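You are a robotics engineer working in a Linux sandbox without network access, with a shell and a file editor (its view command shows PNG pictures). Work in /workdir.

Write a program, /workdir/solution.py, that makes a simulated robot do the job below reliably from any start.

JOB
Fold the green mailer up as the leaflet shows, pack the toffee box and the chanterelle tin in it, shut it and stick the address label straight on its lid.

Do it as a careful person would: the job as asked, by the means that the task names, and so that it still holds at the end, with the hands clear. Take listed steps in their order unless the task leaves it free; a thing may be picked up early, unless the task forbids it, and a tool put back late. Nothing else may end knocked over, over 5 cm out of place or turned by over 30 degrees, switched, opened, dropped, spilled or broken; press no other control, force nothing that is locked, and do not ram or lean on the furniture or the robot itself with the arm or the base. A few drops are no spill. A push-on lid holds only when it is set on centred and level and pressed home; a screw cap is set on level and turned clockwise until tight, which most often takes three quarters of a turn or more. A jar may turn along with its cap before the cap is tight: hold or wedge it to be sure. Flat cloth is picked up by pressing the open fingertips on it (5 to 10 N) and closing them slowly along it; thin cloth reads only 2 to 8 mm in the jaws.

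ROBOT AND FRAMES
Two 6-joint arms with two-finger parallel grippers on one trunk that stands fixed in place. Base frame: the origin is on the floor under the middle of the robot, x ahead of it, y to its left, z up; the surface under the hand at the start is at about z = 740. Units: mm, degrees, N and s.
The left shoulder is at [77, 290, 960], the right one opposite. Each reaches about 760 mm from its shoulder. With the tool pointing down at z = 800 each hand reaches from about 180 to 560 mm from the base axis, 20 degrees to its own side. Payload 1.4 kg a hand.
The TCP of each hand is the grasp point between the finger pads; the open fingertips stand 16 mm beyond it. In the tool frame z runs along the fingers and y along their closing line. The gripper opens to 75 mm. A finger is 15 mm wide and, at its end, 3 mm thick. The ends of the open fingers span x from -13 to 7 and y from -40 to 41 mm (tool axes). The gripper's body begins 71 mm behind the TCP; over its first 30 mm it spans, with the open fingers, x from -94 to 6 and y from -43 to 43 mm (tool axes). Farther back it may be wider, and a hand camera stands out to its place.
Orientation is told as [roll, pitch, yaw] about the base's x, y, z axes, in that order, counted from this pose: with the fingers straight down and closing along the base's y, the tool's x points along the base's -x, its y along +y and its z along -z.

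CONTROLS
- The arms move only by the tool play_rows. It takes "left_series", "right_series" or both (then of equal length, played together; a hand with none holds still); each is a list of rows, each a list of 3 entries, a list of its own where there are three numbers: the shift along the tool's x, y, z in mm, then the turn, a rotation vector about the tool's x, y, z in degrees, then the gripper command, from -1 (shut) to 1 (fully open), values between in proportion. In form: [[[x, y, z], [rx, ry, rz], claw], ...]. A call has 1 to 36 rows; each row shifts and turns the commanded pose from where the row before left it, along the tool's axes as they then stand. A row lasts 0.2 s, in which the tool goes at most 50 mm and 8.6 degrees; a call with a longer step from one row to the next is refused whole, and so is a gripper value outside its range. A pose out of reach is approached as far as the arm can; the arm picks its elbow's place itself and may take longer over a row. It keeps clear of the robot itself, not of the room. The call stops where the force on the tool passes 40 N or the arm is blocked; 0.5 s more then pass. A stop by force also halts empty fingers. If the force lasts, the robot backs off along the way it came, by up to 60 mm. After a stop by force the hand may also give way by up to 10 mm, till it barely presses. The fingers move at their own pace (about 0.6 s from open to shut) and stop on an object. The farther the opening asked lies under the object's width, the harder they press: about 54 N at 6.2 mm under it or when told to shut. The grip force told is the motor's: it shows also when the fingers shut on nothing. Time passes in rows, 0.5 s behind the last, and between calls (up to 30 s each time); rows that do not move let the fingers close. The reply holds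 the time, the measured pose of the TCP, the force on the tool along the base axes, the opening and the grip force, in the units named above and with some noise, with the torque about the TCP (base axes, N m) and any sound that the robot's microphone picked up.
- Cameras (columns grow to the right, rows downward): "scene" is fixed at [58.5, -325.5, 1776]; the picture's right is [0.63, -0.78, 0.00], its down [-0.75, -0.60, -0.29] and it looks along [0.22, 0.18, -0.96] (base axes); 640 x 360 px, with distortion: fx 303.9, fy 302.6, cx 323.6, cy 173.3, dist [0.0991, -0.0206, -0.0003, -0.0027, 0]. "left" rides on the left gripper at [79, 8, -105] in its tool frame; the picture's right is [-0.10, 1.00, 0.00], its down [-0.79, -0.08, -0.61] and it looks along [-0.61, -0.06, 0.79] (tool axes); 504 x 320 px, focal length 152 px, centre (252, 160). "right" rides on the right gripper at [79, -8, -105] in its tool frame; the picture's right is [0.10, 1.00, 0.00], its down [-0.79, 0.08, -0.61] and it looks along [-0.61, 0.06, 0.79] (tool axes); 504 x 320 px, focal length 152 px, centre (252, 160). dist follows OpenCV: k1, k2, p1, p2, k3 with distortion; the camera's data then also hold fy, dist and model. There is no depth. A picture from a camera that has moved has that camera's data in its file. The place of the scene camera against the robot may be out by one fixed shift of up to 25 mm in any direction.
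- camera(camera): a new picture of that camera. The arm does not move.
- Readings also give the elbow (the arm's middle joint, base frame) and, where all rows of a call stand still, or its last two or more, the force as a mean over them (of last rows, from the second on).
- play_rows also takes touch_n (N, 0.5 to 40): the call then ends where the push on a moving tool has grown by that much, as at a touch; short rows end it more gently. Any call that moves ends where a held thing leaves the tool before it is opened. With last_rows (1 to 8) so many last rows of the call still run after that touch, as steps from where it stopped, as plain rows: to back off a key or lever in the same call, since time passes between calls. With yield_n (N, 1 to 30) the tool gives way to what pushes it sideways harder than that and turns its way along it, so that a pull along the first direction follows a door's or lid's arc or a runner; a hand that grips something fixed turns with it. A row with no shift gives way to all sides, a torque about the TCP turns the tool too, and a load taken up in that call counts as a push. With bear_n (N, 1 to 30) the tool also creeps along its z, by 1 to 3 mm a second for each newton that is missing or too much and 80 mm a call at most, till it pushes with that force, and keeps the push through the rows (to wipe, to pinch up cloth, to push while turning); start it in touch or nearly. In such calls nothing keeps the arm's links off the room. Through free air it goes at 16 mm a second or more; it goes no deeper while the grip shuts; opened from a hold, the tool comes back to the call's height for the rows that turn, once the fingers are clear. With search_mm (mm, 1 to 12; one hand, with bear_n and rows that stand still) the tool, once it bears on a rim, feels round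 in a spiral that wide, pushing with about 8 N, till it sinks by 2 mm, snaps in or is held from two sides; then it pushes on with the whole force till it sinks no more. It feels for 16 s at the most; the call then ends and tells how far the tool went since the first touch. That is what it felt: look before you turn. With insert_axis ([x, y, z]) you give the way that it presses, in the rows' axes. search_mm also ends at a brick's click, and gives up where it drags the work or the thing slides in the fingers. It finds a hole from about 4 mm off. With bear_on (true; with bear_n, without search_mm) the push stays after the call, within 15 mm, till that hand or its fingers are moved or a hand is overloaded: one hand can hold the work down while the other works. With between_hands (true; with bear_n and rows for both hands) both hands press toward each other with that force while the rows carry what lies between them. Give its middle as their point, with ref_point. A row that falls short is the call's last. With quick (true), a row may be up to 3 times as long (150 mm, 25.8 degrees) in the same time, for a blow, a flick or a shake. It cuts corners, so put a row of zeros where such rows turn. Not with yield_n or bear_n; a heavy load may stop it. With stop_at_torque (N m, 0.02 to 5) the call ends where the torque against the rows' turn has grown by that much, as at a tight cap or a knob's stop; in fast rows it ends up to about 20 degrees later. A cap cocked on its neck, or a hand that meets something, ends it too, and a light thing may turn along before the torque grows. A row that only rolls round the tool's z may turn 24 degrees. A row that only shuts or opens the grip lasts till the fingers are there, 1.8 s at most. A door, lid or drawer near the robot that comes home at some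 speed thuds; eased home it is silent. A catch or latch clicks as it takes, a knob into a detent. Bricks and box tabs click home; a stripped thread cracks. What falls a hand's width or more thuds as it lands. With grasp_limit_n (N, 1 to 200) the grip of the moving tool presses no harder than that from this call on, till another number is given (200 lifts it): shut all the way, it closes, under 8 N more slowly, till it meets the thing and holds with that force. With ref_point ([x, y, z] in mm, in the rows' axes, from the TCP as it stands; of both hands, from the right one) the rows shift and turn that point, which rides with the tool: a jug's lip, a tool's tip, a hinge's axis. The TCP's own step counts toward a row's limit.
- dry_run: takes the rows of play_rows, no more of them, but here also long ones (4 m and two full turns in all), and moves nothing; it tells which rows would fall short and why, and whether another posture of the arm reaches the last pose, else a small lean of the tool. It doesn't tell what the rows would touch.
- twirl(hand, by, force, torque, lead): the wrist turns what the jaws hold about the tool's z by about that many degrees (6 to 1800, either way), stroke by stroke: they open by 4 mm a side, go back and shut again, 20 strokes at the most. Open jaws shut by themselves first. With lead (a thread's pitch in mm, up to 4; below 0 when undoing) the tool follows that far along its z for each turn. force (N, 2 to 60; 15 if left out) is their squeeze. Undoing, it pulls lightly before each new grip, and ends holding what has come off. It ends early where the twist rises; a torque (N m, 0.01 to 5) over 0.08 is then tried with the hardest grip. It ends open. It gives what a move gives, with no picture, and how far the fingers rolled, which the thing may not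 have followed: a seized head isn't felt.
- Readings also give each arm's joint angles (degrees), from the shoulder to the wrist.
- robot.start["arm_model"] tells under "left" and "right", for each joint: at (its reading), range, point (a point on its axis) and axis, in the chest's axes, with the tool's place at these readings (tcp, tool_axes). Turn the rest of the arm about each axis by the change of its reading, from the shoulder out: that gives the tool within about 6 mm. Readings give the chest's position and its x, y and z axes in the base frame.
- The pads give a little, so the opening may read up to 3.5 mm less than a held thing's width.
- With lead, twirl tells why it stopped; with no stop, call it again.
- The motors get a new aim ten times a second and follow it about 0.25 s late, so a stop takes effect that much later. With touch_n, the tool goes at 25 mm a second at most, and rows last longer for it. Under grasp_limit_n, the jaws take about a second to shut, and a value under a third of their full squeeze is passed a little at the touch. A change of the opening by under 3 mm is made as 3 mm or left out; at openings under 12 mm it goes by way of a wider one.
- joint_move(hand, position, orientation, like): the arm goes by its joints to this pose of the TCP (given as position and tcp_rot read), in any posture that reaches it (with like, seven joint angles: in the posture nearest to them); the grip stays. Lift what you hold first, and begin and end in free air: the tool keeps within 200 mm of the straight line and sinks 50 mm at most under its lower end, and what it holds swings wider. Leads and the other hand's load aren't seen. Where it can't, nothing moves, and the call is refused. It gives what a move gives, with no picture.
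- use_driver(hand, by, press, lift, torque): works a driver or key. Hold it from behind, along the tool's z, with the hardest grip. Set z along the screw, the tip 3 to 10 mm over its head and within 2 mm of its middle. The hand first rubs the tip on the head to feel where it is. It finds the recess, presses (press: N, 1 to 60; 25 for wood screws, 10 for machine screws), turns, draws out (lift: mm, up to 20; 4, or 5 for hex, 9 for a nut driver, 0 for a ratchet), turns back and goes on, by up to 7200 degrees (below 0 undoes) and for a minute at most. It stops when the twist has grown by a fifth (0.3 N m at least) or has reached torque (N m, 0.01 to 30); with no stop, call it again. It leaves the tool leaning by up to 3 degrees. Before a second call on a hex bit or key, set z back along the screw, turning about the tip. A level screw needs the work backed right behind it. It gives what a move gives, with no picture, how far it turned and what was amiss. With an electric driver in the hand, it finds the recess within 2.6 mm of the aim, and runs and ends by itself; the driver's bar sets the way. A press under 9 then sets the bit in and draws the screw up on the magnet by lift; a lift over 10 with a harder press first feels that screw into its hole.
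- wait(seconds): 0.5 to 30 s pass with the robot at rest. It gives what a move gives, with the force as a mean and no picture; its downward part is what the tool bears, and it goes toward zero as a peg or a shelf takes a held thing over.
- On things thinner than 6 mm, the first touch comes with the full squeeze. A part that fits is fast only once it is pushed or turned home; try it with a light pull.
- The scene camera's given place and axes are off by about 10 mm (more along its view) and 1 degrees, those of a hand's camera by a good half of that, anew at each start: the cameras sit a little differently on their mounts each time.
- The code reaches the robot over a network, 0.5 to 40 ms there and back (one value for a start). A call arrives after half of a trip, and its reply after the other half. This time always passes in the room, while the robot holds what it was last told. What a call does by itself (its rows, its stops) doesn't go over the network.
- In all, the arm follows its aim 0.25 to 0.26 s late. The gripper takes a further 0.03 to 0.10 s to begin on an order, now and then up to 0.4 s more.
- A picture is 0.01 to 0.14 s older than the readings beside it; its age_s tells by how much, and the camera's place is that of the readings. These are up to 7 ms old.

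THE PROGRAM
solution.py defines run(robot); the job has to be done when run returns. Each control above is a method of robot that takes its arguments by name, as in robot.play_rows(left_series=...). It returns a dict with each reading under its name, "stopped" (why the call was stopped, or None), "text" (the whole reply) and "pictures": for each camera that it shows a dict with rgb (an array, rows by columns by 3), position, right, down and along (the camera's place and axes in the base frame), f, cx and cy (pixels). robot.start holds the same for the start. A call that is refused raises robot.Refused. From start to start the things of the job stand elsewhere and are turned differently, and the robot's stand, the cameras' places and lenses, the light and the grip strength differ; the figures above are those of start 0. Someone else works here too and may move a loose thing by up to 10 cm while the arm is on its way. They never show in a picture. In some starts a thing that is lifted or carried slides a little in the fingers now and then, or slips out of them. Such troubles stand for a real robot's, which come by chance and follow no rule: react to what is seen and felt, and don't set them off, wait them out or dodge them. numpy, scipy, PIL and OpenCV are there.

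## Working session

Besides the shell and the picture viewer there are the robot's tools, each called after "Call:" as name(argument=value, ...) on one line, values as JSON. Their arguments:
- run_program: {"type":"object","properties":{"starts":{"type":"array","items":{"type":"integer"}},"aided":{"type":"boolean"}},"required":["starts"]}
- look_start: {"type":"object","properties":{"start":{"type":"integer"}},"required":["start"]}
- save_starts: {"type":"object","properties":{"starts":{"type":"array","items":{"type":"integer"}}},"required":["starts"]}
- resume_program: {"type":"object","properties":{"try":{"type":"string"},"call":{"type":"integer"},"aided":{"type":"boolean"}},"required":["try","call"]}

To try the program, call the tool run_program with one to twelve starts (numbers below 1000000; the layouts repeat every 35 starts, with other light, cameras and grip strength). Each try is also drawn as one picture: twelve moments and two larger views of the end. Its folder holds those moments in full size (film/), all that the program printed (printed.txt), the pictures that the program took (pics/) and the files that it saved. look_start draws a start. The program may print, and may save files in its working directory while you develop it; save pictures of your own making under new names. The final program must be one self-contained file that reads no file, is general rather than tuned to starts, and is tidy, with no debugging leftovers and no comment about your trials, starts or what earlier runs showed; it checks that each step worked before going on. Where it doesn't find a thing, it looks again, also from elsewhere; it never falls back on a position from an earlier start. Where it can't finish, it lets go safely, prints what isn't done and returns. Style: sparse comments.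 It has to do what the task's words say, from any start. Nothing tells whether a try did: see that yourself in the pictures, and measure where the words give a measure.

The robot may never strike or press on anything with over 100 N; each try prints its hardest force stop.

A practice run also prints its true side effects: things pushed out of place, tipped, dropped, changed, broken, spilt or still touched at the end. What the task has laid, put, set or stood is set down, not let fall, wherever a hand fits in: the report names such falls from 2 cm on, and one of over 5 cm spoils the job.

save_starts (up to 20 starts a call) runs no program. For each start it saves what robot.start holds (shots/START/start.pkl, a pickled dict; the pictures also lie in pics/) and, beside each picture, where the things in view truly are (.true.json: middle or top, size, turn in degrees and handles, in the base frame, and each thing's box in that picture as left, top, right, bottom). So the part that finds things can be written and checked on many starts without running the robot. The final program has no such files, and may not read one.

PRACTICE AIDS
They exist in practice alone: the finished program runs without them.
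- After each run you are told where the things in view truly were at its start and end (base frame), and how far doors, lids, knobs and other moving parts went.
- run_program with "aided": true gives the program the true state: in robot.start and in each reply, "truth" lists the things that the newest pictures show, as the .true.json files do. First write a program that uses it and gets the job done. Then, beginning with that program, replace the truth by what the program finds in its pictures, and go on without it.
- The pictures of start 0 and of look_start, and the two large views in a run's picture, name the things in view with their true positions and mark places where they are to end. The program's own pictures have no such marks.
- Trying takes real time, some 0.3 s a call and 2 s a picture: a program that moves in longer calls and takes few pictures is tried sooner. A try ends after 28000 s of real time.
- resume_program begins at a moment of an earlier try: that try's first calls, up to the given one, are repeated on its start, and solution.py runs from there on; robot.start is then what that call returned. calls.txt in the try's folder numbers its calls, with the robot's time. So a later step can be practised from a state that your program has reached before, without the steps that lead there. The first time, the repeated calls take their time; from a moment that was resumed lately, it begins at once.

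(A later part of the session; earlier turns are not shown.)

```bash
cd /workdir; cat solution.py; cp -r src /tmp/src_103
```

```text
exec(open('/workdir/dev/harness.py').read())
main.ATTEMPTS=3
def run(robot): dev(robot,99)
```

Call:
run_program(starts=[105,106,107,112,113,115,116,118,121,124,125,126], aided=true)

```text
start 105: the program ran to its end; ended at 791 s after 382 calls; force stops 3, the hardest at 56 N; side effects: parcel label is still touched; parcel lid is still touched; picture: runs/103_start105/film.png
truly, at the start (base frame, mm): green mailer middle [315.0, -50.0, 741.0], turned -88.0 degrees; toffee box middle [475.0, 174.0, 749.0], turned -153.0 degrees; green mailer inside top [319.0, -50.0, 743.0], turned -88.0 degrees; chanterelle tin middle [362.0, 327.0, 749.0], turned 1.0 degrees; address label middle [268.0, -418.0, 815.0], turned -113.0 degrees; green mailer left wall top middle [309.0, 108.0, 741.0], turned to 0.0 degrees (shut 90.0, open 0.0); green mailer left inner wall middle [308.0, 141.0, 741.0], turned to 0.0 degrees (shut 90.0, open 0.0); green mailer left outer wall middle [310.0, 74.0, 741.0], turned to -0.0 degrees (shut 90.0, open 0.0); green mailer right outer wall middle [319.0, -174.0, 741.0], turned to -0.0 degrees (shut 90.0, open 0.0); green mailer right back ear middle [404.0, -162.0, 741.0], turned to 0.0 degrees (shut 90.0, open 0.0); green mailer right wall top middle [320.0, -208.0, 741.0], turned to 0.0 degrees (shut 90.0, open 0.0); green mailer right inner wall middle [321.0, -241.0, 741.0], turned to 0.0 degrees (shut 90.0, open 0.0); green mailer left back ear middle [396.0, 68.0, 741.0], turned to 0.0 degrees (shut 90.0, open 0.0); green mailer left front ear middle [225.0, 62.0, 741.0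], turned to -0.0 degrees (shut 90.0, open 0.0); green mailer back wall middle [402.0, -47.0, 741.0], turned to -0.0 degrees (shut 90.0, open 0.0); green mailer right front ear middle [233.0, -168.0, 741.0], turned to -0.0 degrees (shut 90.0, open 0.0)
truly, at the end (base frame, mm): address label middle [268.0, -419.0, 816.0], turned -113.0 degrees; green mailer left wall top middle [385.0, 12.0, 803.0], turned to 89.0 degrees (shut 90.0, open 0.0); green mailer left inner wall middle [385.0, 9.0, 773.0], turned to 90.3 degrees (shut 90.0, open 0.0); green mailer left outer wall middle [385.0, 16.0, 772.0], turned to 89.5 degrees (shut 90.0, open 0.0); green mailer lid middle [392.0, -78.0, 800.0], turned to 91.5 degrees (shut 90.0, open 0.0); label feeder middle [292.0, -429.0, 777.0], turned -113.0 degrees; green mailer back wall middle [447.0, -74.0, 772.0], turned to 90.9 degrees (shut 90.0, open 0.0); green mailer front wall middle [334.0, -81.0, 772.0], turned to 89.4 degrees (shut 90.0, open 0.0); green mailer right wall top middle [397.0, -168.0, 802.0], turned to 90.7 degrees (shut 90.0, open 0.0); green mailer right inner wall middle [397.0, -164.0, 772.0], turned to 88.7 degrees (shut 90.0, open 0.0); green mailer right outer wall middle [397.0, -171.0, 772.0], turned to 89.5 degrees (shut 90.0, open 0.0); leaflet middle [716.0, 77.0, 873.0], turned -78.0 degrees
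truly, parts that move: green mailer left wall top turns from 90 (shut) to 0 (open) degrees: 0 at the start, 0 to 91.8 on the way, 89 at the end; green mailer left inner wall turns from 90 (shut) to 0 (open) degrees: 0 at the start, 0 to 108.3 on the way, 90.3 at the end; green mailer left outer wall turns from 90 (shut) to 0 (open) degrees: -0 at the start, -0 to 90.4 on the way, 89.5 at the end; green mailer right outer wall turns from 90 (shut) to 0 (open) degrees: -0 at the start, -0.1 to 90.4 on the way, 89.5 at the end; green mailer right back ear turns from 90 (shut) to 0 (open) degrees: 0 at the start, -69 to 131.3 on the way, 89.5 at the end; green mailer right wall top turns from 90 (shut) to 0 (open) degrees: 0 at the start, 0 to 91.3 on the way, 90.7 at the end; green mailer right inner wall turns from 90 (shut) to 0 (open) degrees: 0 at the start, 0 to 109.7 on the way, 88.7 at the end; green mailer left back ear turns from 90 (shut) to 0 (open) degrees: 0 at the start, -69 to 140.6 on the way, 89.5 at the end
12 FAIL 382 label [-146. -332.   76.] -27.0 [815.0, 816.0] lid 91.5

start 106: the program ran to its end; ended at 721 s after 351 calls; force stops 0; side effects: parcel lid is still touched; picture: runs/103_start106/film.png
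truly, at the start (base frame, mm): green mailer middle [400.0, 17.0, 741.0], turned 14.0 degrees; toffee box middle [461.0, 317.0, 749.0], turned -91.0 degrees; green mailer inside top [399.0, 21.0, 743.0], turned 14.0 degrees; chanterelle tin middle [305.0, 362.0, 749.0], turned -100.0 degrees; address label middle [240.0, -363.0, 815.0], turned -107.0 degrees; green mailer tuck flap middle [339.0, 264.0, 741.0], turned to -0.0 degrees (shut 90.0, open 0.0); green mailer lid middle [359.0, 185.0, 741.0], turned to -0.0 degrees (shut 90.0, open 0.0); green mailer left lid wing middle [257.0, 160.0, 741.0], turned to 0.0 degrees (shut 90.0, open 0.0); green mailer right lid wing middle [460.0, 211.0, 741.0], turned to 0.0 degrees (shut 90.0, open 0.0); green mailer back wall middle [379.0, 102.0, 741.0], turned to -0.0 degrees (shut 90.0, open 0.0); green mailer left front ear middle [309.0, -93.0, 741.0], turned to -0.0 degrees (shut 90.0, open 0.0); green mailer left wall top middle [247.0, -20.0, 741.0], turned to 0.0 degrees (shut 90.0, open 0.0); green mailer left outer wall middle [280.0, -12.0, 741.0], turned to -0.0 degrees (shut 90.0, open 0.0); green mailer left inner wall middle [215.0, -28.0, 741.0], turned to 0.0 degrees (shut 90.0, open 0.0); green mailer left back ear middle [268.0, 73.0, 741.0], turned to 0.0 degrees (shut 90.0, open 0.0); green mailer right back ear middle [491.0, 128.0, 741.0], turned to 0.0 degrees (shut 90.0, open 0.0)
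truly, at the end (base frame, mm): address label middle [240.0, -363.0, 815.0], turned -107.0 degrees; green mailer left wall top middle [396.0, 59.0, 803.0], turned to 89.6 degrees (shut 90.0, open 0.0); green mailer left inner wall middle [396.0, 55.0, 773.0], turned to 89.7 degrees (shut 90.0, open 0.0); green mailer left outer wall middle [396.0, 62.0, 772.0], turned to 89.5 degrees (shut 90.0, open 0.0); green mailer lid middle [399.0, -31.0, 800.0], turned to 91.5 degrees (shut 90.0, open 0.0); label feeder middle [265.0, -371.0, 777.0], turned -107.0 degrees; green mailer front wall middle [342.0, -33.0, 772.0], turned to 89.4 degrees (shut 90.0, open 0.0); green mailer right wall top middle [402.0, -121.0, 803.0], turned to 90.0 degrees (shut 90.0, open 0.0); green mailer right inner wall middle [402.0, -118.0, 773.0], turned to 89.4 degrees (shut 90.0, open 0.0); green mailer right outer wall middle [402.0, -125.0, 772.0], turned to 89.5 degrees (shut 90.0, open 0.0); flower wreath middle [360.0, -573.0, 818.0], turned -90.0 degrees; leaflet middle [764.0, -128.0, 873.0], turned -94.0 degrees
truly, parts that move: green mailer tuck flap turns from 90 (shut) to 0 (open) degrees: -0 at the start, -0 to 115.5 on the way, 88.1 at the end; green mailer lid turns from 90 (shut) to 0 (open) degrees: -0 at the start, -65 to 91.5 on the way, 91.5 at the end; green mailer left lid wing turns from 90 (shut) to 0 (open) degrees: 0 at the start, 0 to 172 on the way, 103.2 at the end; green mailer right lid wing turns from 90 (shut) to 0 (open) degrees: 0 at the start, -1.4 to 172 on the way, 99.3 at the end; green mailer back wall turns from 90 (shut) to 0 (open) degrees: -0 at the start, -0 to 159.3 on the way, 90.9 at the end; green mailer left front ear turns from 90 (shut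) to 0 (open) degrees: -0 at the start, -14.3 to 137.3 on the way, 89.5 at the end; green mailer left wall top turns from 90 (shut) to 0 (open) degrees: 0 at the start, 0 to 92.1 on the way, 89.6 at the end; green mailer left outer wall turns from 90 (shut) to 0 (open) degrees: -0 at the start, -0 to 90.4 on the way, 89.5 at the end
12 FAIL 351 label [-170. -326.   75.] -19.0 [814.0, 816.0] lid 91.5

start 107: the program ran to its end; ended at 778 s after 359 calls; force stops 0; side effects: none; picture: runs/103_start107/film.png
truly, at the start (base frame, mm): green mailer middle [548.0, -29.0, 741.0], turned 120.0 degrees; toffee box middle [450.0, 341.0, 749.0], turned -72.0 degrees; green mailer inside top [544.0, -31.0, 743.0], turned 120.0 degrees; chanterelle tin middle [338.0, 261.0, 749.0], turned -165.0 degrees; address label middle [485.0, -396.0, 815.0], turned -53.0 degrees; green mailer tuck flap middle [328.0, -158.0, 741.0], turned to -0.0 degrees (shut 90.0, open 0.0); green mailer lid middle [399.0, -116.0, 741.0], turned to -0.0 degrees (shut 90.0, open 0.0); green mailer right lid wing middle [345.0, -26.0, 741.0], turned to 0.0 degrees (shut 90.0, open 0.0); green mailer right inner wall middle [451.0, 136.0, 741.0], turned to 0.0 degrees (shut 90.0, open 0.0); green mailer right back ear middle [416.0, 27.0, 741.0], turned to 0.0 degrees (shut 90.0, open 0.0); green mailer right wall top middle [468.0, 107.0, 741.0], turned to 0.0 degrees (shut 90.0, open 0.0); green mailer back wall middle [472.0, -73.0, 741.0], turned to -0.0 degrees (shut 90.0, open 0.0); green mailer left lid wing middle [451.0, -207.0, 741.0], turned to 0.0 degrees (shut 90.0, open 0.0); green mailer right outer wall middle [485.0, 78.0, 741.0], turned to -0.0 degrees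 (shut 90.0, open 0.0); green mailer left back ear middle [532.0, -172.0, 741.0], turned to 0.0 degrees (shut 90.0, open 0.0); green mailer right front ear middle [564.0, 113.0, 741.0], turned to -0.0 degrees (shut 90.0, open 0.0)
truly, at the end (base frame, mm): address label middle [403.0, -109.0, 802.0], turned -77.0 degrees; green mailer left wall top middle [376.0, -6.0, 803.0], turned to 89.6 degrees (shut 90.0, open 0.0); green mailer right wall top middle [419.0, -182.0, 803.0], turned to 89.7 degrees (shut 90.0, open 0.0); green mailer left outer wall middle [375.0, -3.0, 772.0], turned to 89.5 degrees (shut 90.0, open 0.0); green mailer left inner wall middle [377.0, -10.0, 773.0], turned to 89.8 degrees (shut 90.0, open 0.0); green mailer right outer wall middle [420.0, -185.0, 772.0], turned to 89.5 degrees (shut 90.0, open 0.0); green mailer right inner wall middle [418.0, -178.0, 773.0], turned to 89.6 degrees (shut 90.0, open 0.0); label feeder middle [506.0, -380.0, 777.0], turned -53.0 degrees; green mailer front wall middle [342.0, -108.0, 772.0], turned to 89.4 degrees (shut 90.0, open 0.0); green mailer lid middle [398.0, -94.0, 800.0], turned to 91.5 degrees (shut 90.0, open 0.0); flower wreath middle [460.0, -573.0, 818.0], turned -90.0 degrees
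truly, parts that move: green mailer tuck flap turns from 90 (shut) to 0 (open) degrees: -0 at the start, -0 to 115.4 on the way, 88.1 at the end; green mailer lid turns from 90 (shut) to 0 (open) degrees: -0 at the start, -66.8 to 91.5 on the way, 91.5 at the end; green mailer right lid wing turns from 90 (shut) to 0 (open) degrees: 0 at the start, -1.3 to 172 on the way, 99.2 at the end; green mailer right inner wall turns from 90 (shut) to 0 (open) degrees: 0 at the start, 0 to 108.3 on the way, 89.6 at the end; green mailer right back ear turns from 90 (shut) to 0 (open) degrees: 0 at the start, -74.1 to 145.6 on the way, 89.5 at the end; green mailer right wall top turns from 90 (shut) to 0 (open) degrees: 0 at the start, 0 to 90.6 on the way, 89.7 at the end; green mailer back wall turns from 90 (shut) to 0 (open) degrees: -0 at the start, -0 to 159.7 on the way, 90.9 at the end; green mailer left lid wing turns from 90 (shut) to 0 (open) degrees: 0 at the start, 0 to 172 on the way, 103.1 at the end
13 ok 353 label [  1. -16.  62.] -1.0 [799.0, 805.0] lid 91.5

start 112: the program ran to its end; ended at 787 s after 363 calls; force stops 0; side effects: none; picture: runs/103_start112/film.png
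truly, at the start (base frame, mm): green mailer middle [465.0, -100.0, 741.0], turned -86.0 degrees; toffee box middle [620.0, 238.0, 749.0], turned -25.0 degrees; green mailer inside top [469.0, -99.0, 743.0], turned -86.0 degrees; chanterelle tin middle [416.0, 262.0, 749.0], turned -162.0 degrees; address label middle [392.0, -425.0, 815.0], turned -105.0 degrees; green mailer right front ear middle [387.0, -220.0, 741.0], turned to -0.0 degrees (shut 90.0, open 0.0); green mailer right outer wall middle [473.0, -223.0, 741.0], turned to -0.0 degrees (shut 90.0, open 0.0); green mailer right wall top middle [475.0, -257.0, 741.0], turned to 0.0 degrees (shut 90.0, open 0.0); green mailer left front ear middle [372.0, 10.0, 741.0], turned to -0.0 degrees (shut 90.0, open 0.0); green mailer right inner wall middle [477.0, -290.0, 741.0], turned to 0.0 degrees (shut 90.0, open 0.0); green mailer front wall middle [378.0, -105.0, 741.0], turned to 0.0 degrees (shut 90.0, open 0.0); green mailer left inner wall middle [453.0, 91.0, 741.0], turned to 0.0 degrees (shut 90.0, open 0.0); green mailer left wall top middle [455.0, 58.0, 741.0], turned to 0.0 degrees (shut 90.0, open 0.0); green mailer left outer wall middle [457.0, 24.0, 741.0], turned to -0.0 degrees (shut 90.0, open 0.0); label feeder middle [417.0, -432.0, 777.0], turned -105.0 degrees; green mailer right back ear middle [558.0, -209.0, 741.0], turned to 0.0 degrees (shut 90.0, open 0.0)
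truly, at the end (base frame, mm): address label middle [391.0, -54.0, 802.0], turned -89.0 degrees; green mailer left wall top middle [398.0, 55.0, 803.0], turned to 90.2 degrees (shut 90.0, open 0.0); green mailer right wall top middle [403.0, -125.0, 802.0], turned to 90.9 degrees (shut 90.0, open 0.0); green mailer left outer wall middle [398.0, 58.0, 772.0], turned to 89.5 degrees (shut 90.0, open 0.0); green mailer right outer wall middle [404.0, -129.0, 772.0], turned to 89.5 degrees (shut 90.0, open 0.0); green mailer left inner wall middle [398.0, 51.0, 772.0], turned to 89.1 degrees (shut 90.0, open 0.0); green mailer right inner wall middle [403.0, -122.0, 772.0], turned to 88.5 degrees (shut 90.0, open 0.0); label feeder middle [417.0, -431.0, 777.0], turned -105.0 degrees; green mailer lid middle [401.0, -35.0, 800.0], turned to 91.4 degrees (shut 90.0, open 0.0); green mailer front wall middle [344.0, -37.0, 772.0], turned to 89.4 degrees (shut 90.0, open 0.0); green mailer back wall middle [456.0, -33.0, 772.0], turned to 91.0 degrees (shut 90.0, open 0.0); flower wreath middle [510.0, -623.0, 818.0], turned -90.0 degrees
truly, parts that move: green mailer right front ear turns from 90 (shut) to 0 (open) degrees: -0 at the start, -18.1 to 134.2 on the way, 89.5 at the end; green mailer right outer wall turns from 90 (shut) to 0 (open) degrees: -0 at the start, -0.1 to 90.4 on the way, 89.5 at the end; green mailer right wall top turns from 90 (shut) to 0 (open) degrees: 0 at the start, 0 to 91.6 on the way, 90.9 at the end; green mailer left front ear turns from 90 (shut) to 0 (open) degrees: -0 at the start, -18.1 to 137.7 on the way, 89.5 at the end; green mailer right inner wall turns from 90 (shut) to 0 (open) degrees: 0 at the start, 0 to 103.6 on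 the way, 88.5 at the end; green mailer front wall turns from 90 (shut) to 0 (open) degrees: 0 at the start, 0 to 143 on the way, 89.4 at the end; green mailer left inner wall turns from 90 (shut) to 0 (open) degrees: 0 at the start, 0 to 104.7 on the way, 89.1 at the end; green mailer left wall top turns from 90 (shut) to 0 (open) degrees: 0 at the start, 0 to 92.1 on the way, 90.2 at the end
13 ok 357 label [-11. -19.  62.] -1.0 [800.0, 804.0] lid 91.4

start 113: the program ran to its end; ended at 766 s after 361 calls; force stops 0; side effects: none; picture: runs/103_start113/film.png
truly, at the start (base frame, mm): green mailer middle [393.0, 36.0, 741.0], turned -130.0 degrees; toffee box middle [516.0, 339.0, 749.0], turned 170.0 degrees; green mailer inside top [396.0, 34.0, 743.0], turned -130.0 degrees; chanterelle tin middle [362.0, 292.0, 749.0], turned -56.0 degrees; address label middle [452.0, -413.0, 815.0], turned -103.0 degrees; green mailer left front ear middle [400.0, 180.0, 741.0], turned to -0.0 degrees (shut 90.0, open 0.0); green mailer front wall middle [326.0, 92.0, 741.0], turned to 0.0 degrees (shut 90.0, open 0.0); green mailer right wall top middle [292.0, -85.0, 741.0], turned to 0.0 degrees (shut 90.0, open 0.0); green mailer right inner wall middle [271.0, -111.0, 741.0], turned to 0.0 degrees (shut 90.0, open 0.0); green mailer right outer wall middle [314.0, -59.0, 741.0], turned to -0.0 degrees (shut 90.0, open 0.0); green mailer left outer wall middle [472.0, 132.0, 741.0], turned to -0.0 degrees (shut 90.0, open 0.0); green mailer right front ear middle [254.0, 2.0, 741.0], turned to -0.0 degrees (shut 90.0, open 0.0); green mailer left wall top middle [494.0, 158.0, 741.0], turned to 0.0 degrees (shut 90.0, open 0.0); green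 mailer right back ear middle [386.0, -107.0, 741.0], turned to 0.0 degrees (shut 90.0, open 0.0); green mailer left inner wall middle [515.0, 184.0, 741.0], turned to 0.0 degrees (shut 90.0, open 0.0); green mailer left back ear middle [532.0, 70.0, 741.0], turned to 0.0 degrees (shut 90.0, open 0.0)
truly, at the end (base frame, mm): address label middle [399.0, -27.0, 802.0], turned -89.0 degrees; green mailer right wall top middle [397.0, -101.0, 802.0], turned to 90.5 degrees (shut 90.0, open 0.0); green mailer left wall top middle [393.0, 80.0, 802.0], turned to 91.3 degrees (shut 90.0, open 0.0); green mailer right outer wall middle [397.0, -104.0, 772.0], turned to 89.5 degrees (shut 90.0, open 0.0); green mailer left outer wall middle [393.0, 83.0, 772.0], turned to 89.6 degrees (shut 90.0, open 0.0); green mailer right inner wall middle [397.0, -97.0, 772.0], turned to 88.8 degrees (shut 90.0, open 0.0); green mailer left inner wall middle [393.0, 76.0, 772.0], turned to 88.1 degrees (shut 90.0, open 0.0); green mailer lid middle [395.0, -11.0, 800.0], turned to 91.3 degrees (shut 90.0, open 0.0); green mailer front wall middle [338.0, -12.0, 772.0], turned to 89.3 degrees (shut 90.0, open 0.0); label feeder middle [477.0, -419.0, 777.0], turned -104.0 degrees; flower wreath middle [460.0, -573.0, 818.0], turned -90.0 degrees
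truly, parts that move: green mailer left front ear turns from 90 (shut) to 0 (open) degrees: -0 at the start, -10.3 to 136.3 on the way, 89.5 at the end; green mailer front wall turns from 90 (shut) to 0 (open) degrees: 0 at the start, 0 to 139.9 on the way, 89.3 at the end; green mailer right wall top turns from 90 (shut) to 0 (open) degrees: 0 at the start, 0 to 91.1 on the way, 90.5 at the end; green mailer right inner wall turns from 90 (shut) to 0 (open) degrees: 0 at the start, 0 to 107.5 on the way, 88.8 at the end; green mailer right outer wall turns from 90 (shut) to 0 (open) degrees: -0 at the start, -0 to 90.4 on the way, 89.5 at the end; green mailer left outer wall turns from 90 (shut) to 0 (open) degrees: -0 at the start, -0 to 90.4 on the way, 89.6 at the end; green mailer right front ear turns from 90 (shut) to 0 (open) degrees: -0 at the start, -10.3 to 135.7 on the way, 89.5 at the end; green mailer left wall top turns from 90 (shut) to 0 (open) degrees: 0 at the start, 0 to 96.7 on the way, 91.3 at the end
13 ok 355 label [  4. -16.  62.] 0.0 [799.0, 805.0] lid 91.3

start 115: the program ran to its end; ended at 796 s after 370 calls; force stops 0; side effects: none; picture: runs/103_start115/film.png
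truly, at the start (base frame, mm): green mailer middle [448.0, 16.0, 741.0], turned -179.0 degrees; toffee box middle [595.0, 214.0, 749.0], turned -37.0 degrees; green mailer inside top [448.0, 12.0, 743.0], turned -179.0 degrees; chanterelle tin middle [458.0, 313.0, 749.0], turned -46.0 degrees; address label middle [569.0, -438.0, 815.0], turned -77.0 degrees; green mailer right lid wing middle [345.0, -158.0, 741.0], turned to 0.0 degrees (shut 90.0, open 0.0); green mailer lid middle [449.0, -156.0, 741.0], turned to -0.0 degrees (shut 90.0, open 0.0); green mailer right back ear middle [334.0, -70.0, 741.0], turned to 0.0 degrees (shut 90.0, open 0.0); green mailer tuck flap middle [450.0, -238.0, 741.0], turned to -0.0 degrees (shut 90.0, open 0.0); green mailer back wall middle [448.0, -71.0, 741.0], turned to -0.0 degrees (shut 90.0, open 0.0); green mailer right front ear middle [332.0, 101.0, 741.0], turned to -0.0 degrees (shut 90.0, open 0.0); green mailer right outer wall middle [324.0, 15.0, 741.0], turned to -0.0 degrees (shut 90.0, open 0.0); green mailer right wall top middle [290.0, 15.0, 741.0], turned to -0.0 degrees (shut 90.0, open 0.0); green mailer right inner wall middle [256.0, 14.0, 741.0], turned to -0.0 degrees (shut 90.0, open 0.0); green mailer left lid wing middle [554.0, -156.0, 741.0], turned to 0.0 degrees (shut 90.0, open 0.0); green mailer front wall middle [447.0, 103.0, 741.0], turned to 0.0 degrees (shut 90.0, open 0.0)
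truly, at the end (base frame, mm): address label middle [390.0, -92.0, 803.0], turned -78.0 degrees; green mailer left wall top middle [372.0, 13.0, 803.0], turned to 89.3 degrees (shut 90.0, open 0.0); green mailer right wall top middle [411.0, -163.0, 802.0], turned to 91.1 degrees (shut 90.0, open 0.0); green mailer left outer wall middle [371.0, 17.0, 772.0], turned to 89.5 degrees (shut 90.0, open 0.0); green mailer left inner wall middle [373.0, 10.0, 773.0], turned to 90.0 degrees (shut 90.0, open 0.0); green mailer right outer wall middle [412.0, -166.0, 772.0], turned to 89.5 degrees (shut 90.0, open 0.0); green mailer right inner wall middle [410.0, -159.0, 772.0], turned to 88.2 degrees (shut 90.0, open 0.0); green mailer front wall middle [336.0, -87.0, 772.0], turned to 89.4 degrees (shut 90.0, open 0.0); green mailer lid middle [392.0, -75.0, 800.0], turned to 91.4 degrees (shut 90.0, open 0.0); label feeder middle [594.0, -432.0, 777.0], turned -77.0 degrees
truly, parts that move: green mailer right lid wing turns from 90 (shut) to 0 (open) degrees: 0 at the start, -0.9 to 172 on the way, 98.9 at the end; green mailer lid turns from 90 (shut) to 0 (open) degrees: -0 at the start, -64.3 to 91.5 on the way, 91.4 at the end; green mailer right back ear turns from 90 (shut) to 0 (open) degrees: 0 at the start, -70.4 to 141 on the way, 89.5 at the end; green mailer tuck flap turns from 90 (shut) to 0 (open) degrees: -0 at the start, -0 to 124.1 on the way, 88.2 at the end; green mailer back wall turns from 90 (shut) to 0 (open) degrees: -0 at the start, -0 to 158.5 on the way, 91 at the end; green mailer right front ear turns from 90 (shut) to 0 (open) degrees: -0 at the start, -21.2 to 135.3 on the way, 89.5 at the end; green mailer right outer wall turns from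 90 (shut) to 0 (open) degrees: -0 at the start, -0 to 90.4 on the way, 89.5 at the end; green mailer right wall top turns from 90 (shut) to 0 (open) degrees: -0 at the start, -0 to 91.8 on the way, 91.1 at the end
13 ok 364 label [ -6. -16.  63.] -1.0 [801.0, 804.0] lid 91.4

start 116: the program ran to its end; ended at 935 s after 444 calls; force stops 0; side effects: none; picture: runs/103_start116/film.png
truly, at the start (base frame, mm): green mailer middle [368.0, -53.0, 741.0], turned -170.0 degrees; toffee box middle [458.0, 122.0, 749.0], turned -166.0 degrees; green mailer inside top [369.0, -57.0, 743.0], turned -170.0 degrees; chanterelle tin middle [310.0, 124.0, 749.0], turned -162.0 degrees; address label middle [299.0, -443.0, 815.0], turned -107.0 degrees; green mailer lid middle [399.0, -223.0, 741.0], turned to -0.0 degrees (shut 90.0, open 0.0); green mailer back wall middle [384.0, -139.0, 741.0], turned to -0.0 degrees (shut 90.0, open 0.0); green mailer right lid wing middle [297.0, -243.0, 741.0], turned to 0.0 degrees (shut 90.0, open 0.0); green mailer right back ear middle [271.0, -158.0, 741.0], turned to 0.0 degrees (shut 90.0, open 0.0); green mailer tuck flap middle [414.0, -303.0, 741.0], turned to -0.0 degrees (shut 90.0, open 0.0); green mailer right outer wall middle [246.0, -76.0, 741.0], turned to -0.0 degrees (shut 90.0, open 0.0); green mailer left lid wing middle [502.0, -204.0, 741.0], turned to 0.0 degrees (shut 90.0, open 0.0); green mailer left back ear middle [497.0, -117.0, 741.0], turned to 0.0 degrees (shut 90.0, open 0.0); green mailer right wall top middle [213.0, -82.0, 741.0], turned to -0.0 degrees (shut 90.0, open 0.0); green mailer right inner wall middle [180.0, -88.0, 741.0], turned to -0.0 degrees (shut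 90.0, open 0.0); green mailer left outer wall middle [490.0, -31.0, 741.0], turned to -0.0 degrees (shut 90.0, open 0.0)
truly, at the end (base frame, mm): address label middle [344.0, -74.0, 803.0], turned -90.0 degrees; green mailer right wall top middle [344.0, -151.0, 803.0], turned to 89.5 degrees (shut 90.0, open 0.0); green mailer left wall top middle [345.0, 29.0, 803.0], turned to 88.0 degrees (shut 90.0, open 0.0); green mailer right outer wall middle [344.0, -154.0, 772.0], turned to 89.5 degrees (shut 90.0, open 0.0); green mailer left outer wall middle [345.0, 33.0, 772.0], turned to 89.5 degrees (shut 90.0, open 0.0); green mailer right inner wall middle [344.0, -147.0, 773.0], turned to 89.9 degrees (shut 90.0, open 0.0); green mailer left inner wall middle [345.0, 25.0, 773.0], turned to 91.3 degrees (shut 90.0, open 0.0); label feeder middle [324.0, -451.0, 777.0], turned -107.0 degrees; green mailer lid middle [345.0, -61.0, 800.0], turned to 91.5 degrees (shut 90.0, open 0.0); green mailer front wall middle [288.0, -61.0, 772.0], turned to 89.5 degrees (shut 90.0, open 0.0); flower wreath middle [360.0, -623.0, 818.0], turned -90.0 degrees
truly, parts that move: green mailer lid turns from 90 (shut) to 0 (open) degrees: -0 at the start, -55.9 to 91.5 on the way, 91.5 at the end; green mailer back wall turns from 90 (shut) to 0 (open) degrees: -0 at the start, -0.1 to 152.8 on the way, 90.9 at the end; green mailer right lid wing turns from 90 (shut) to 0 (open) degrees: 0 at the start, -0.8 to 172 on the way, 99.1 at the end; green mailer right back ear turns from 90 (shut) to 0 (open) degrees: 0 at the start, -51.6 to 143.3 on the way, 89.5 at the end; green mailer tuck flap turns from 90 (shut) to 0 (open) degrees: -0 at the start, -0 to 115.5 on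 the way, 88.1 at the end; green mailer right outer wall turns from 90 (shut) to 0 (open) degrees: -0 at the start, -0.2 to 90.4 on the way, 89.5 at the end; green mailer left lid wing turns from 90 (shut) to 0 (open) degrees: 0 at the start, 0 to 172 on the way, 102.8 at the end; green mailer left back ear turns from 90 (shut) to 0 (open) degrees: 0 at the start, -51.6 to 138 on the way, 89.5 at the end
13 ok 438 label [  0. -13.  63.] 0.0 [801.0, 805.0] lid 91.5

start 118: the program ran to its end; ended at 779 s after 363 calls; force stops 0; side effects: none; picture: runs/103_start118/film.png
truly, at the start (base frame, mm): green mailer middle [358.0, -89.0, 741.0], turned -75.0 degrees; toffee box middle [435.0, 302.0, 749.0], turned -33.0 degrees; green mailer inside top [362.0, -88.0, 743.0], turned -75.0 degrees; chanterelle tin middle [321.0, 255.0, 749.0], turned 86.0 degrees; address label middle [394.0, -426.0, 815.0], turned -70.0 degrees; green mailer left inner wall middle [308.0, 96.0, 741.0], turned to 0.0 degrees (shut 90.0, open 0.0); green mailer front wall middle [274.0, -111.0, 741.0], turned to 0.0 degrees (shut 90.0, open 0.0); green mailer left wall top middle [317.0, 64.0, 741.0], turned to 0.0 degrees (shut 90.0, open 0.0); green mailer right front ear middle [305.0, -222.0, 741.0], turned to -0.0 degrees (shut 90.0, open 0.0); green mailer left outer wall middle [326.0, 31.0, 741.0], turned to -0.0 degrees (shut 90.0, open 0.0); green mailer right outer wall middle [390.0, -209.0, 741.0], turned to -0.0 degrees (shut 90.0, open 0.0); green mailer left back ear middle [411.0, 44.0, 741.0], turned to 0.0 degrees (shut 90.0, open 0.0); green mailer left front ear middle [245.0, 0.0, 741.0], turned to -0.0 degrees (shut 90.0, open 0.0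); green mailer right wall top middle [398.0, -241.0, 741.0], turned to 0.0 degrees (shut 90.0, open 0.0); green mailer back wall middle [442.0, -66.0, 741.0], turned to -0.0 degrees (shut 90.0, open 0.0); green mailer right back ear middle [470.0, -178.0, 741.0], turned to 0.0 degrees (shut 90.0, open 0.0)
truly, at the end (base frame, mm): address label middle [401.0, -89.0, 802.0], turned -76.0 degrees; green mailer left wall top middle [373.0, 15.0, 803.0], turned to 89.9 degrees (shut 90.0, open 0.0); green mailer left outer wall middle [372.0, 18.0, 772.0], turned to 89.5 degrees (shut 90.0, open 0.0); green mailer right wall top middle [417.0, -160.0, 802.0], turned to 90.6 degrees (shut 90.0, open 0.0); green mailer left inner wall middle [374.0, 11.0, 773.0], turned to 89.5 degrees (shut 90.0, open 0.0); label feeder middle [418.0, -417.0, 777.0], turned -70.0 degrees; green mailer right outer wall middle [418.0, -163.0, 772.0], turned to 89.5 degrees (shut 90.0, open 0.0); green mailer right inner wall middle [416.0, -156.0, 772.0], turned to 88.8 degrees (shut 90.0, open 0.0); green mailer front wall middle [340.0, -86.0, 772.0], turned to 89.5 degrees (shut 90.0, open 0.0); green mailer lid middle [395.0, -72.0, 800.0], turned to 91.5 degrees (shut 90.0, open 0.0)
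truly, parts that move: green mailer left inner wall turns from 90 (shut) to 0 (open) degrees: 0 at the start, 0 to 106.3 on the way, 89.5 at the end; green mailer front wall turns from 90 (shut) to 0 (open) degrees: 0 at the start, 0 to 140.7 on the way, 89.5 at the end; green mailer left wall top turns from 90 (shut) to 0 (open) degrees: 0 at the start, 0 to 93.2 on the way, 89.9 at the end; green mailer right front ear turns from 90 (shut) to 0 (open) degrees: -0 at the start, -12.1 to 137.9 on the way, 89.5 at the end; green mailer left outer wall turns from 90 (shut) to 0 (open) degrees: -0 at the start, -0 to 90.4 on the way, 89.5 at the end; green mailer right outer wall turns from 90 (shut) to 0 (open) degrees: -0 at the start, -0 to 90.4 on the way, 89.5 at the end; green mailer left back ear turns from 90 (shut) to 0 (open) degrees: 0 at the start, -71.1 to 140.6 on the way, 89.5 at the end; green mailer left front ear turns from 90 (shut) to 0 (open) degrees: -0 at the start, -12.1 to 136.8 on the way, 89.5 at the end
13 ok 357 label [  2. -18.  62.] 0.0 [799.0, 805.0] lid 91.5

start 121: the program ran to its end; ended at 811 s after 386 calls; force stops 0; side effects: none; picture: runs/103_start121/film.png
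truly, at the start (base frame, mm): green mailer middle [571.0, 8.0, 741.0], turned 84.0 degrees; toffee box middle [544.0, 350.0, 749.0], turned 96.0 degrees; green mailer inside top [567.0, 9.0, 743.0], turned 84.0 degrees; chanterelle tin middle [412.0, 383.0, 749.0], turned 139.0 degrees; address label middle [437.0, -359.0, 815.0], turned -123.0 degrees; green mailer tuck flap middle [318.0, 33.0, 741.0], turned to -0.0 degrees (shut 90.0, open 0.0); green mailer left lid wing middle [388.0, -79.0, 741.0], turned to 0.0 degrees (shut 90.0, open 0.0); green mailer lid middle [399.0, 25.0, 741.0], turned to -0.0 degrees (shut 90.0, open 0.0); green mailer left back ear middle [474.0, -98.0, 741.0], turned to 0.0 degrees (shut 90.0, open 0.0); green mailer back wall middle [484.0, 17.0, 741.0], turned to -0.0 degrees (shut 90.0, open 0.0); green mailer right lid wing middle [409.0, 129.0, 741.0], turned to 0.0 degrees (shut 90.0, open 0.0); green mailer right back ear middle [497.0, 131.0, 741.0], turned to 0.0 degrees (shut 90.0, open 0.0); green mailer left outer wall middle [559.0, -115.0, 741.0], turned to -0.0 degrees (shut 90.0, open 0.0); green mailer left wall top middle [556.0, -149.0, 741.0], turned to 0.0 degrees (shut 90.0, open 0.0); green mailer left inner wall middle [552.0, -182.0, 741.0], turned to 0.0 degrees (shut 90.0, open 0.0); label feeder middle [459.0, -373.0, 777.0], turned -123.0 degrees
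truly, at the end (base frame, mm): address label middle [401.0, -51.0, 803.0], turned -88.0 degrees; green mailer left wall top middle [396.0, 52.0, 803.0], turned to 90.4 degrees (shut 90.0, open 0.0); green mailer right wall top middle [404.0, -128.0, 803.0], turned to 90.0 degrees (shut 90.0, open 0.0); green mailer left outer wall middle [396.0, 56.0, 772.0], turned to 89.5 degrees (shut 90.0, open 0.0); green mailer right outer wall middle [404.0, -131.0, 772.0], turned to 89.5 degrees (shut 90.0, open 0.0); green mailer left inner wall middle [396.0, 48.0, 772.0], turned to 89.0 degrees (shut 90.0, open 0.0); green mailer right inner wall middle [404.0, -124.0, 773.0], turned to 89.3 degrees (shut 90.0, open 0.0); label feeder middle [459.0, -373.0, 777.0], turned -123.0 degrees; green mailer lid middle [401.0, -38.0, 800.0], turned to 91.5 degrees (shut 90.0, open 0.0); green mailer front wall middle [343.0, -41.0, 772.0], turned to 89.5 degrees (shut 90.0, open 0.0); flower wreath middle [510.0, -523.0, 818.0], turned -90.0 degrees
truly, parts that move: green mailer tuck flap turns from 90 (shut) to 0 (open) degrees: -0 at the start, -0 to 120.1 on the way, 88.1 at the end; green mailer left lid wing turns from 90 (shut) to 0 (open) degrees: 0 at the start, 0 to 172 on the way, 103.1 at the end; green mailer lid turns from 90 (shut) to 0 (open) degrees: -0 at the start, -66.7 to 91.5 on the way, 91.5 at the end; green mailer left back ear turns from 90 (shut) to 0 (open) degrees: 0 at the start, -75.5 to 138.1 on the way, 89.5 at the end; green mailer back wall turns from 90 (shut) to 0 (open) degrees: -0 at the start, -0 to 160.2 on the way, 90.9 at the end; green mailer right lid wing turns from 90 (shut) to 0 (open) degrees: 0 at the start, -0.9 to 172 on the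 way, 99.4 at the end; green mailer right back ear turns from 90 (shut) to 0 (open) degrees: 0 at the start, -75.5 to 137.6 on the way, 89.5 at the end; green mailer left outer wall turns from 90 (shut) to 0 (open) degrees: -0 at the start, -0.3 to 90.4 on the way, 89.5 at the end
13 ok 380 label [  0. -13.  63.] -1.0 [801.0, 805.0] lid 91.5

start 124: the program ran to its end; ended at 936 s after 441 calls; force stops 0; side effects: none; picture: runs/103_start124/film.png
truly, at the start (base frame, mm): green mailer middle [389.0, 52.0, 741.0], turned -116.0 degrees; toffee box middle [443.0, 344.0, 749.0], turned -28.0 degrees; green mailer inside top [392.0, 51.0, 743.0], turned -116.0 degrees; chanterelle tin middle [292.0, 285.0, 749.0], turned 68.0 degrees; address label middle [361.0, -477.0, 815.0], turned -60.0 degrees; green mailer left front ear middle [363.0, 193.0, 741.0], turned to -0.0 degrees (shut 90.0, open 0.0); green mailer front wall middle [311.0, 91.0, 741.0], turned to 0.0 degrees (shut 90.0, open 0.0); green mailer left outer wall middle [444.0, 164.0, 741.0], turned to -0.0 degrees (shut 90.0, open 0.0); green mailer left wall top middle [459.0, 194.0, 741.0], turned to 0.0 degrees (shut 90.0, open 0.0); green mailer right inner wall middle [304.0, -119.0, 741.0], turned to 0.0 degrees (shut 90.0, open 0.0); green mailer right wall top middle [319.0, -89.0, 741.0], turned to 0.0 degrees (shut 90.0, open 0.0); green mailer right outer wall middle [334.0, -59.0, 741.0], turned to -0.0 degrees (shut 90.0, open 0.0); green mailer left inner wall middle [474.0, 224.0, 741.0], turned to 0.0 degrees (shut 90.0, open 0.0); green mailer right back ear middle [415.0, -89.0, 741.0], turned to 0.0 degrees (shut 90.0, open 0.0); green mailer right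 front ear middle [261.0, -12.0, 741.0], turned to -0.0 degrees (shut 90.0, open 0.0); green mailer left back ear middle [517.0, 117.0, 741.0], turned to 0.0 degrees (shut 90.0, open 0.0)
truly, at the end (base frame, mm): green mailer middle [393.0, -74.0, 741.0], turned -75.0 degrees; address label middle [403.0, -90.0, 802.0], turned -76.0 degrees; green mailer left wall top middle [370.0, 14.0, 803.0], turned to 89.1 degrees (shut 90.0, open 0.0); green mailer left outer wall middle [370.0, 17.0, 772.0], turned to 89.5 degrees (shut 90.0, open 0.0); green mailer right wall top middle [416.0, -161.0, 803.0], turned to 88.7 degrees (shut 90.0, open 0.0); green mailer left inner wall middle [371.0, 10.0, 773.0], turned to 90.2 degrees (shut 90.0, open 0.0); green mailer right outer wall middle [417.0, -164.0, 772.0], turned to 89.5 degrees (shut 90.0, open 0.0); green mailer right inner wall middle [415.0, -157.0, 773.0], turned to 90.6 degrees (shut 90.0, open 0.0); label feeder middle [384.0, -464.0, 777.0], turned -60.0 degrees; green mailer lid middle [394.0, -74.0, 800.0], turned to 91.5 degrees (shut 90.0, open 0.0); green mailer front wall middle [338.0, -88.0, 772.0], turned to 89.4 degrees (shut 90.0, open 0.0); flower wreath middle [410.0, -623.0, 818.0], turned -90.0 degrees
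truly, parts that move: green mailer left front ear turns from 90 (shut) to 0 (open) degrees: -0 at the start, -10 to 137.6 on the way, 89.5 at the end; green mailer front wall turns from 90 (shut) to 0 (open) degrees: 0 at the start, 0 to 139.7 on the way, 89.4 at the end; green mailer left outer wall turns from 90 (shut) to 0 (open) degrees: -0 at the start, -0 to 90.4 on the way, 89.5 at the end; green mailer left wall top turns from 90 (shut) to 0 (open) degrees: 0 at the start, 0 to 92.1 on the way, 89.1 at the end; green mailer right inner wall turns from 90 (shut) to 0 (open) degrees: 0 at the start, 0 to 109.3 on the way, 90.6 at the end; green mailer right wall top turns from 90 (shut) to 0 (open) degrees: 0 at the start, -0.1 to 89.8 on the way, 88.7 at the end; green mailer right outer wall turns from 90 (shut) to 0 (open) degrees: -0 at the start, -0 to 90.4 on the way, 89.5 at the end; green mailer left inner wall turns from 90 (shut) to 0 (open) degrees: 0 at the start, 0 to 110.1 on the way, 90.2 at the end
13 ok 435 label [  6. -18.  62.] -1.0 [800.0, 805.0] lid 91.5

start 125: the program ran to its end; ended at 766 s after 356 calls; force stops 0; side effects: none; picture: runs/103_start125/film.png
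truly, at the start (base frame, mm): green mailer middle [407.0, -102.0, 741.0], turned 0.0 degrees; toffee box middle [441.0, 236.0, 749.0], turned -38.0 degrees; green mailer inside top [407.0, -98.0, 743.0], turned 0.0 degrees; chanterelle tin middle [316.0, 350.0, 749.0], turned 84.0 degrees; address label middle [399.0, -331.0, 815.0], turned -88.0 degrees; green mailer left outer wall middle [283.0, -101.0, 741.0], turned to -0.0 degrees (shut 90.0, open 0.0); green mailer left front ear middle [292.0, -187.0, 741.0], turned to -0.0 degrees (shut 90.0, open 0.0); green mailer left wall top middle [249.0, -101.0, 741.0], turned to -0.0 degrees (shut 90.0, open 0.0); green mailer left inner wall middle [216.0, -101.0, 741.0], turned to -0.0 degrees (shut 90.0, open 0.0); green mailer front wall middle [407.0, -189.0, 741.0], turned to 0.0 degrees (shut 90.0, open 0.0); green mailer left back ear middle [293.0, -16.0, 741.0], turned to 0.0 degrees (shut 90.0, open 0.0); green mailer left lid wing middle [303.0, 72.0, 741.0], turned to 0.0 degrees (shut 90.0, open 0.0); green mailer back wall middle [408.0, -15.0, 741.0], turned to -0.0 degrees (shut 90.0, open 0.0); label feeder middle [425.0, -330.0, 777.0], turned -88.0 degrees; green mailer lid middle [408.0, 71.0, 741.0], turned to -0.0 degrees (shut 90.0, open 0.0); green mailer tuck flap middle [408.0, 152.0, 741.0], turned to -0.0 degrees (shut 90.0, open 0.0)
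truly, at the end (base frame, mm): address label middle [398.0, -37.0, 802.0], turned -88.0 degrees; green mailer left wall top middle [388.0, 70.0, 803.0], turned to 89.0 degrees (shut 90.0, open 0.0); green mailer right wall top middle [396.0, -110.0, 803.0], turned to 89.7 degrees (shut 90.0, open 0.0); green mailer left outer wall middle [387.0, 73.0, 772.0], turned to 89.5 degrees (shut 90.0, open 0.0); green mailer left inner wall middle [388.0, 66.0, 773.0], turned to 90.3 degrees (shut 90.0, open 0.0); label feeder middle [425.0, -330.0, 777.0], turned -88.0 degrees; green mailer right outer wall middle [396.0, -114.0, 772.0], turned to 89.5 degrees (shut 90.0, open 0.0); green mailer right inner wall middle [396.0, -107.0, 773.0], turned to 89.7 degrees (shut 90.0, open 0.0); green mailer lid middle [392.0, -20.0, 800.0], turned to 91.5 degrees (shut 90.0, open 0.0); green mailer front wall middle [335.0, -23.0, 772.0], turned to 89.3 degrees (shut 90.0, open 0.0); flower wreath middle [410.0, -573.0, 818.0], turned -90.0 degrees
truly, parts that move: green mailer left outer wall turns from 90 (shut) to 0 (open) degrees: -0 at the start, -0 to 90.4 on the way, 89.5 at the end; green mailer left front ear turns from 90 (shut) to 0 (open) degrees: -0 at the start, -13 to 138.2 on the way, 89.5 at the end; green mailer left wall top turns from 90 (shut) to 0 (open) degrees: -0 at the start, -0 to 91.3 on the way, 89 at the end; green mailer left inner wall turns from 90 (shut) to 0 (open) degrees: -0 at the start, -0 to 107.5 on the way, 90.3 at the end; green mailer front wall turns from 90 (shut) to 0 (open) degrees: 0 at the start, 0 to 141.1 on the way, 89.3 at the end; green mailer left back ear turns from 90 (shut) to 0 (open) degrees: 0 at the start, -73.3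 to 142.2 on the way, 89.5 at the end; green mailer left lid wing turns from 90 (shut) to 0 (open) degrees: 0 at the start, 0 to 172 on the way, 103.1 at the end; green mailer back wall turns from 90 (shut) to 0 (open) degrees: -0 at the start, -0 to 159.7 on the way, 90.9 at the end
13 ok 350 label [  5. -17.  62.] -1.0 [799.0, 805.0] lid 91.5

start 126: the program ran to its end; ended at 900 s after 438 calls; force stops 1, the hardest at 40 N; side effects: parcel lid is still touched; picture: runs/103_start126/film.png
truly, at the start (base frame, mm): green mailer middle [396.0, 48.0, 741.0], turned 93.0 degrees; toffee box middle [487.0, 345.0, 749.0], turned 156.0 degrees; green mailer inside top [392.0, 48.0, 743.0], turned 93.0 degrees; chanterelle tin middle [318.0, 368.0, 749.0], turned 52.0 degrees; address label middle [234.0, -234.0, 815.0], turned -96.0 degrees; green mailer left lid wing middle [228.0, -66.0, 741.0], turned to 0.0 degrees (shut 90.0, open 0.0); green mailer left back ear middle [316.0, -71.0, 741.0], turned to 0.0 degrees (shut 90.0, open 0.0); green mailer right inner wall middle [385.0, 239.0, 741.0], turned to 0.0 degrees (shut 90.0, open 0.0); green mailer back wall middle [308.0, 43.0, 741.0], turned to -0.0 degrees (shut 90.0, open 0.0); green mailer lid middle [223.0, 39.0, 741.0], turned to -0.0 degrees (shut 90.0, open 0.0); green mailer left outer wall middle [402.0, -76.0, 741.0], turned to -0.0 degrees (shut 90.0, open 0.0); label feeder middle [260.0, -237.0, 777.0], turned -96.0 degrees; green mailer right wall top middle [387.0, 206.0, 741.0], turned to 0.0 degrees (shut 90.0, open 0.0); green mailer left wall top middle [404.0, -110.0, 741.0], turned to 0.0 degrees (shut 90.0, open 0.0); green mailer left inner wall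 middle [406.0, -143.0, 741.0], turned to 0.0 degrees (shut 90.0, open 0.0); green mailer tuck flap middle [142.0, 34.0, 741.0], turned to -0.0 degrees (shut 90.0, open 0.0)
truly, at the end (base frame, mm): address label middle [234.0, -234.0, 815.0], turned -96.0 degrees; green mailer left wall top middle [403.0, 68.0, 802.0], turned to 90.4 degrees (shut 90.0, open 0.0); green mailer left inner wall middle [403.0, 65.0, 772.0], turned to 88.9 degrees (shut 90.0, open 0.0); green mailer left outer wall middle [403.0, 72.0, 772.0], turned to 89.5 degrees (shut 90.0, open 0.0); green mailer lid middle [410.0, -22.0, 800.0], turned to 91.5 degrees (shut 90.0, open 0.0); green mailer back wall middle [465.0, -18.0, 772.0], turned to 90.9 degrees (shut 90.0, open 0.0); label feeder middle [260.0, -237.0, 777.0], turned -96.0 degrees; green mailer tuck flap middle [356.0, -26.0, 771.0], turned to 88.1 degrees (shut 90.0, open 0.0); green mailer front wall middle [353.0, -26.0, 772.0], turned to 89.4 degrees (shut 90.0, open 0.0); green mailer right lid wing middle [416.0, -100.0, 778.0], turned to 99.1 degrees (shut 90.0, open 0.0); green mailer right wall top middle [416.0, -112.0, 802.0], turned to 91.7 degrees (shut 90.0, open 0.0); green mailer right inner wall middle [416.0, -108.0, 772.0], turned to 87.6 degrees (shut 90.0, open 0.0); green mailer right outer wall middle [416.0, -115.0, 772.0], turned to 89.6 degrees (shut 90.0, open 0.0); flower wreath middle [360.0, -473.0, 818.0], turned -90.0 degrees; leaflet middle [746.0, 136.0, 873.0], turned -82.0 degrees; peg dancer middle [270.0, -610.0, 766.0], turned -97.0 degrees
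truly, parts that move: green mailer left lid wing turns from 90 (shut) to 0 (open) degrees: 0 at the start, 0 to 172 on the way, 103.1 at the end; green mailer left back ear turns from 90 (shut) to 0 (open) degrees: 0 at the start, -65.6 to 135.1 on the way, 89.5 at the end; green mailer right inner wall turns from 90 (shut) to 0 (open) degrees: 0 at the start, -0.1 to 105.5 on the way, 87.6 at the end; green mailer back wall turns from 90 (shut) to 0 (open) degrees: -0 at the start, -0 to 157 on the way, 90.9 at the end; green mailer lid turns from 90 (shut) to 0 (open) degrees: -0 at the start, -69.9 to 91.5 on the way, 91.5 at the end; green mailer left outer wall turns from 90 (shut) to 0 (open) degrees: -0 at the start, -0 to 90.4 on the way, 89.5 at the end; green mailer right wall top turns from 90 (shut) to 0 (open) degrees: 0 at the start, 0 to 92.6 on the way, 91.7 at the end; green mailer left wall top turns from 90 (shut) to 0 (open) degrees: 0 at the start, -0.1 to 93 on the way, 90.4 at the end
12 FAIL 438 label [-189. -199.   75.] -10.0 [814.0, 816.0] lid 91.5
```

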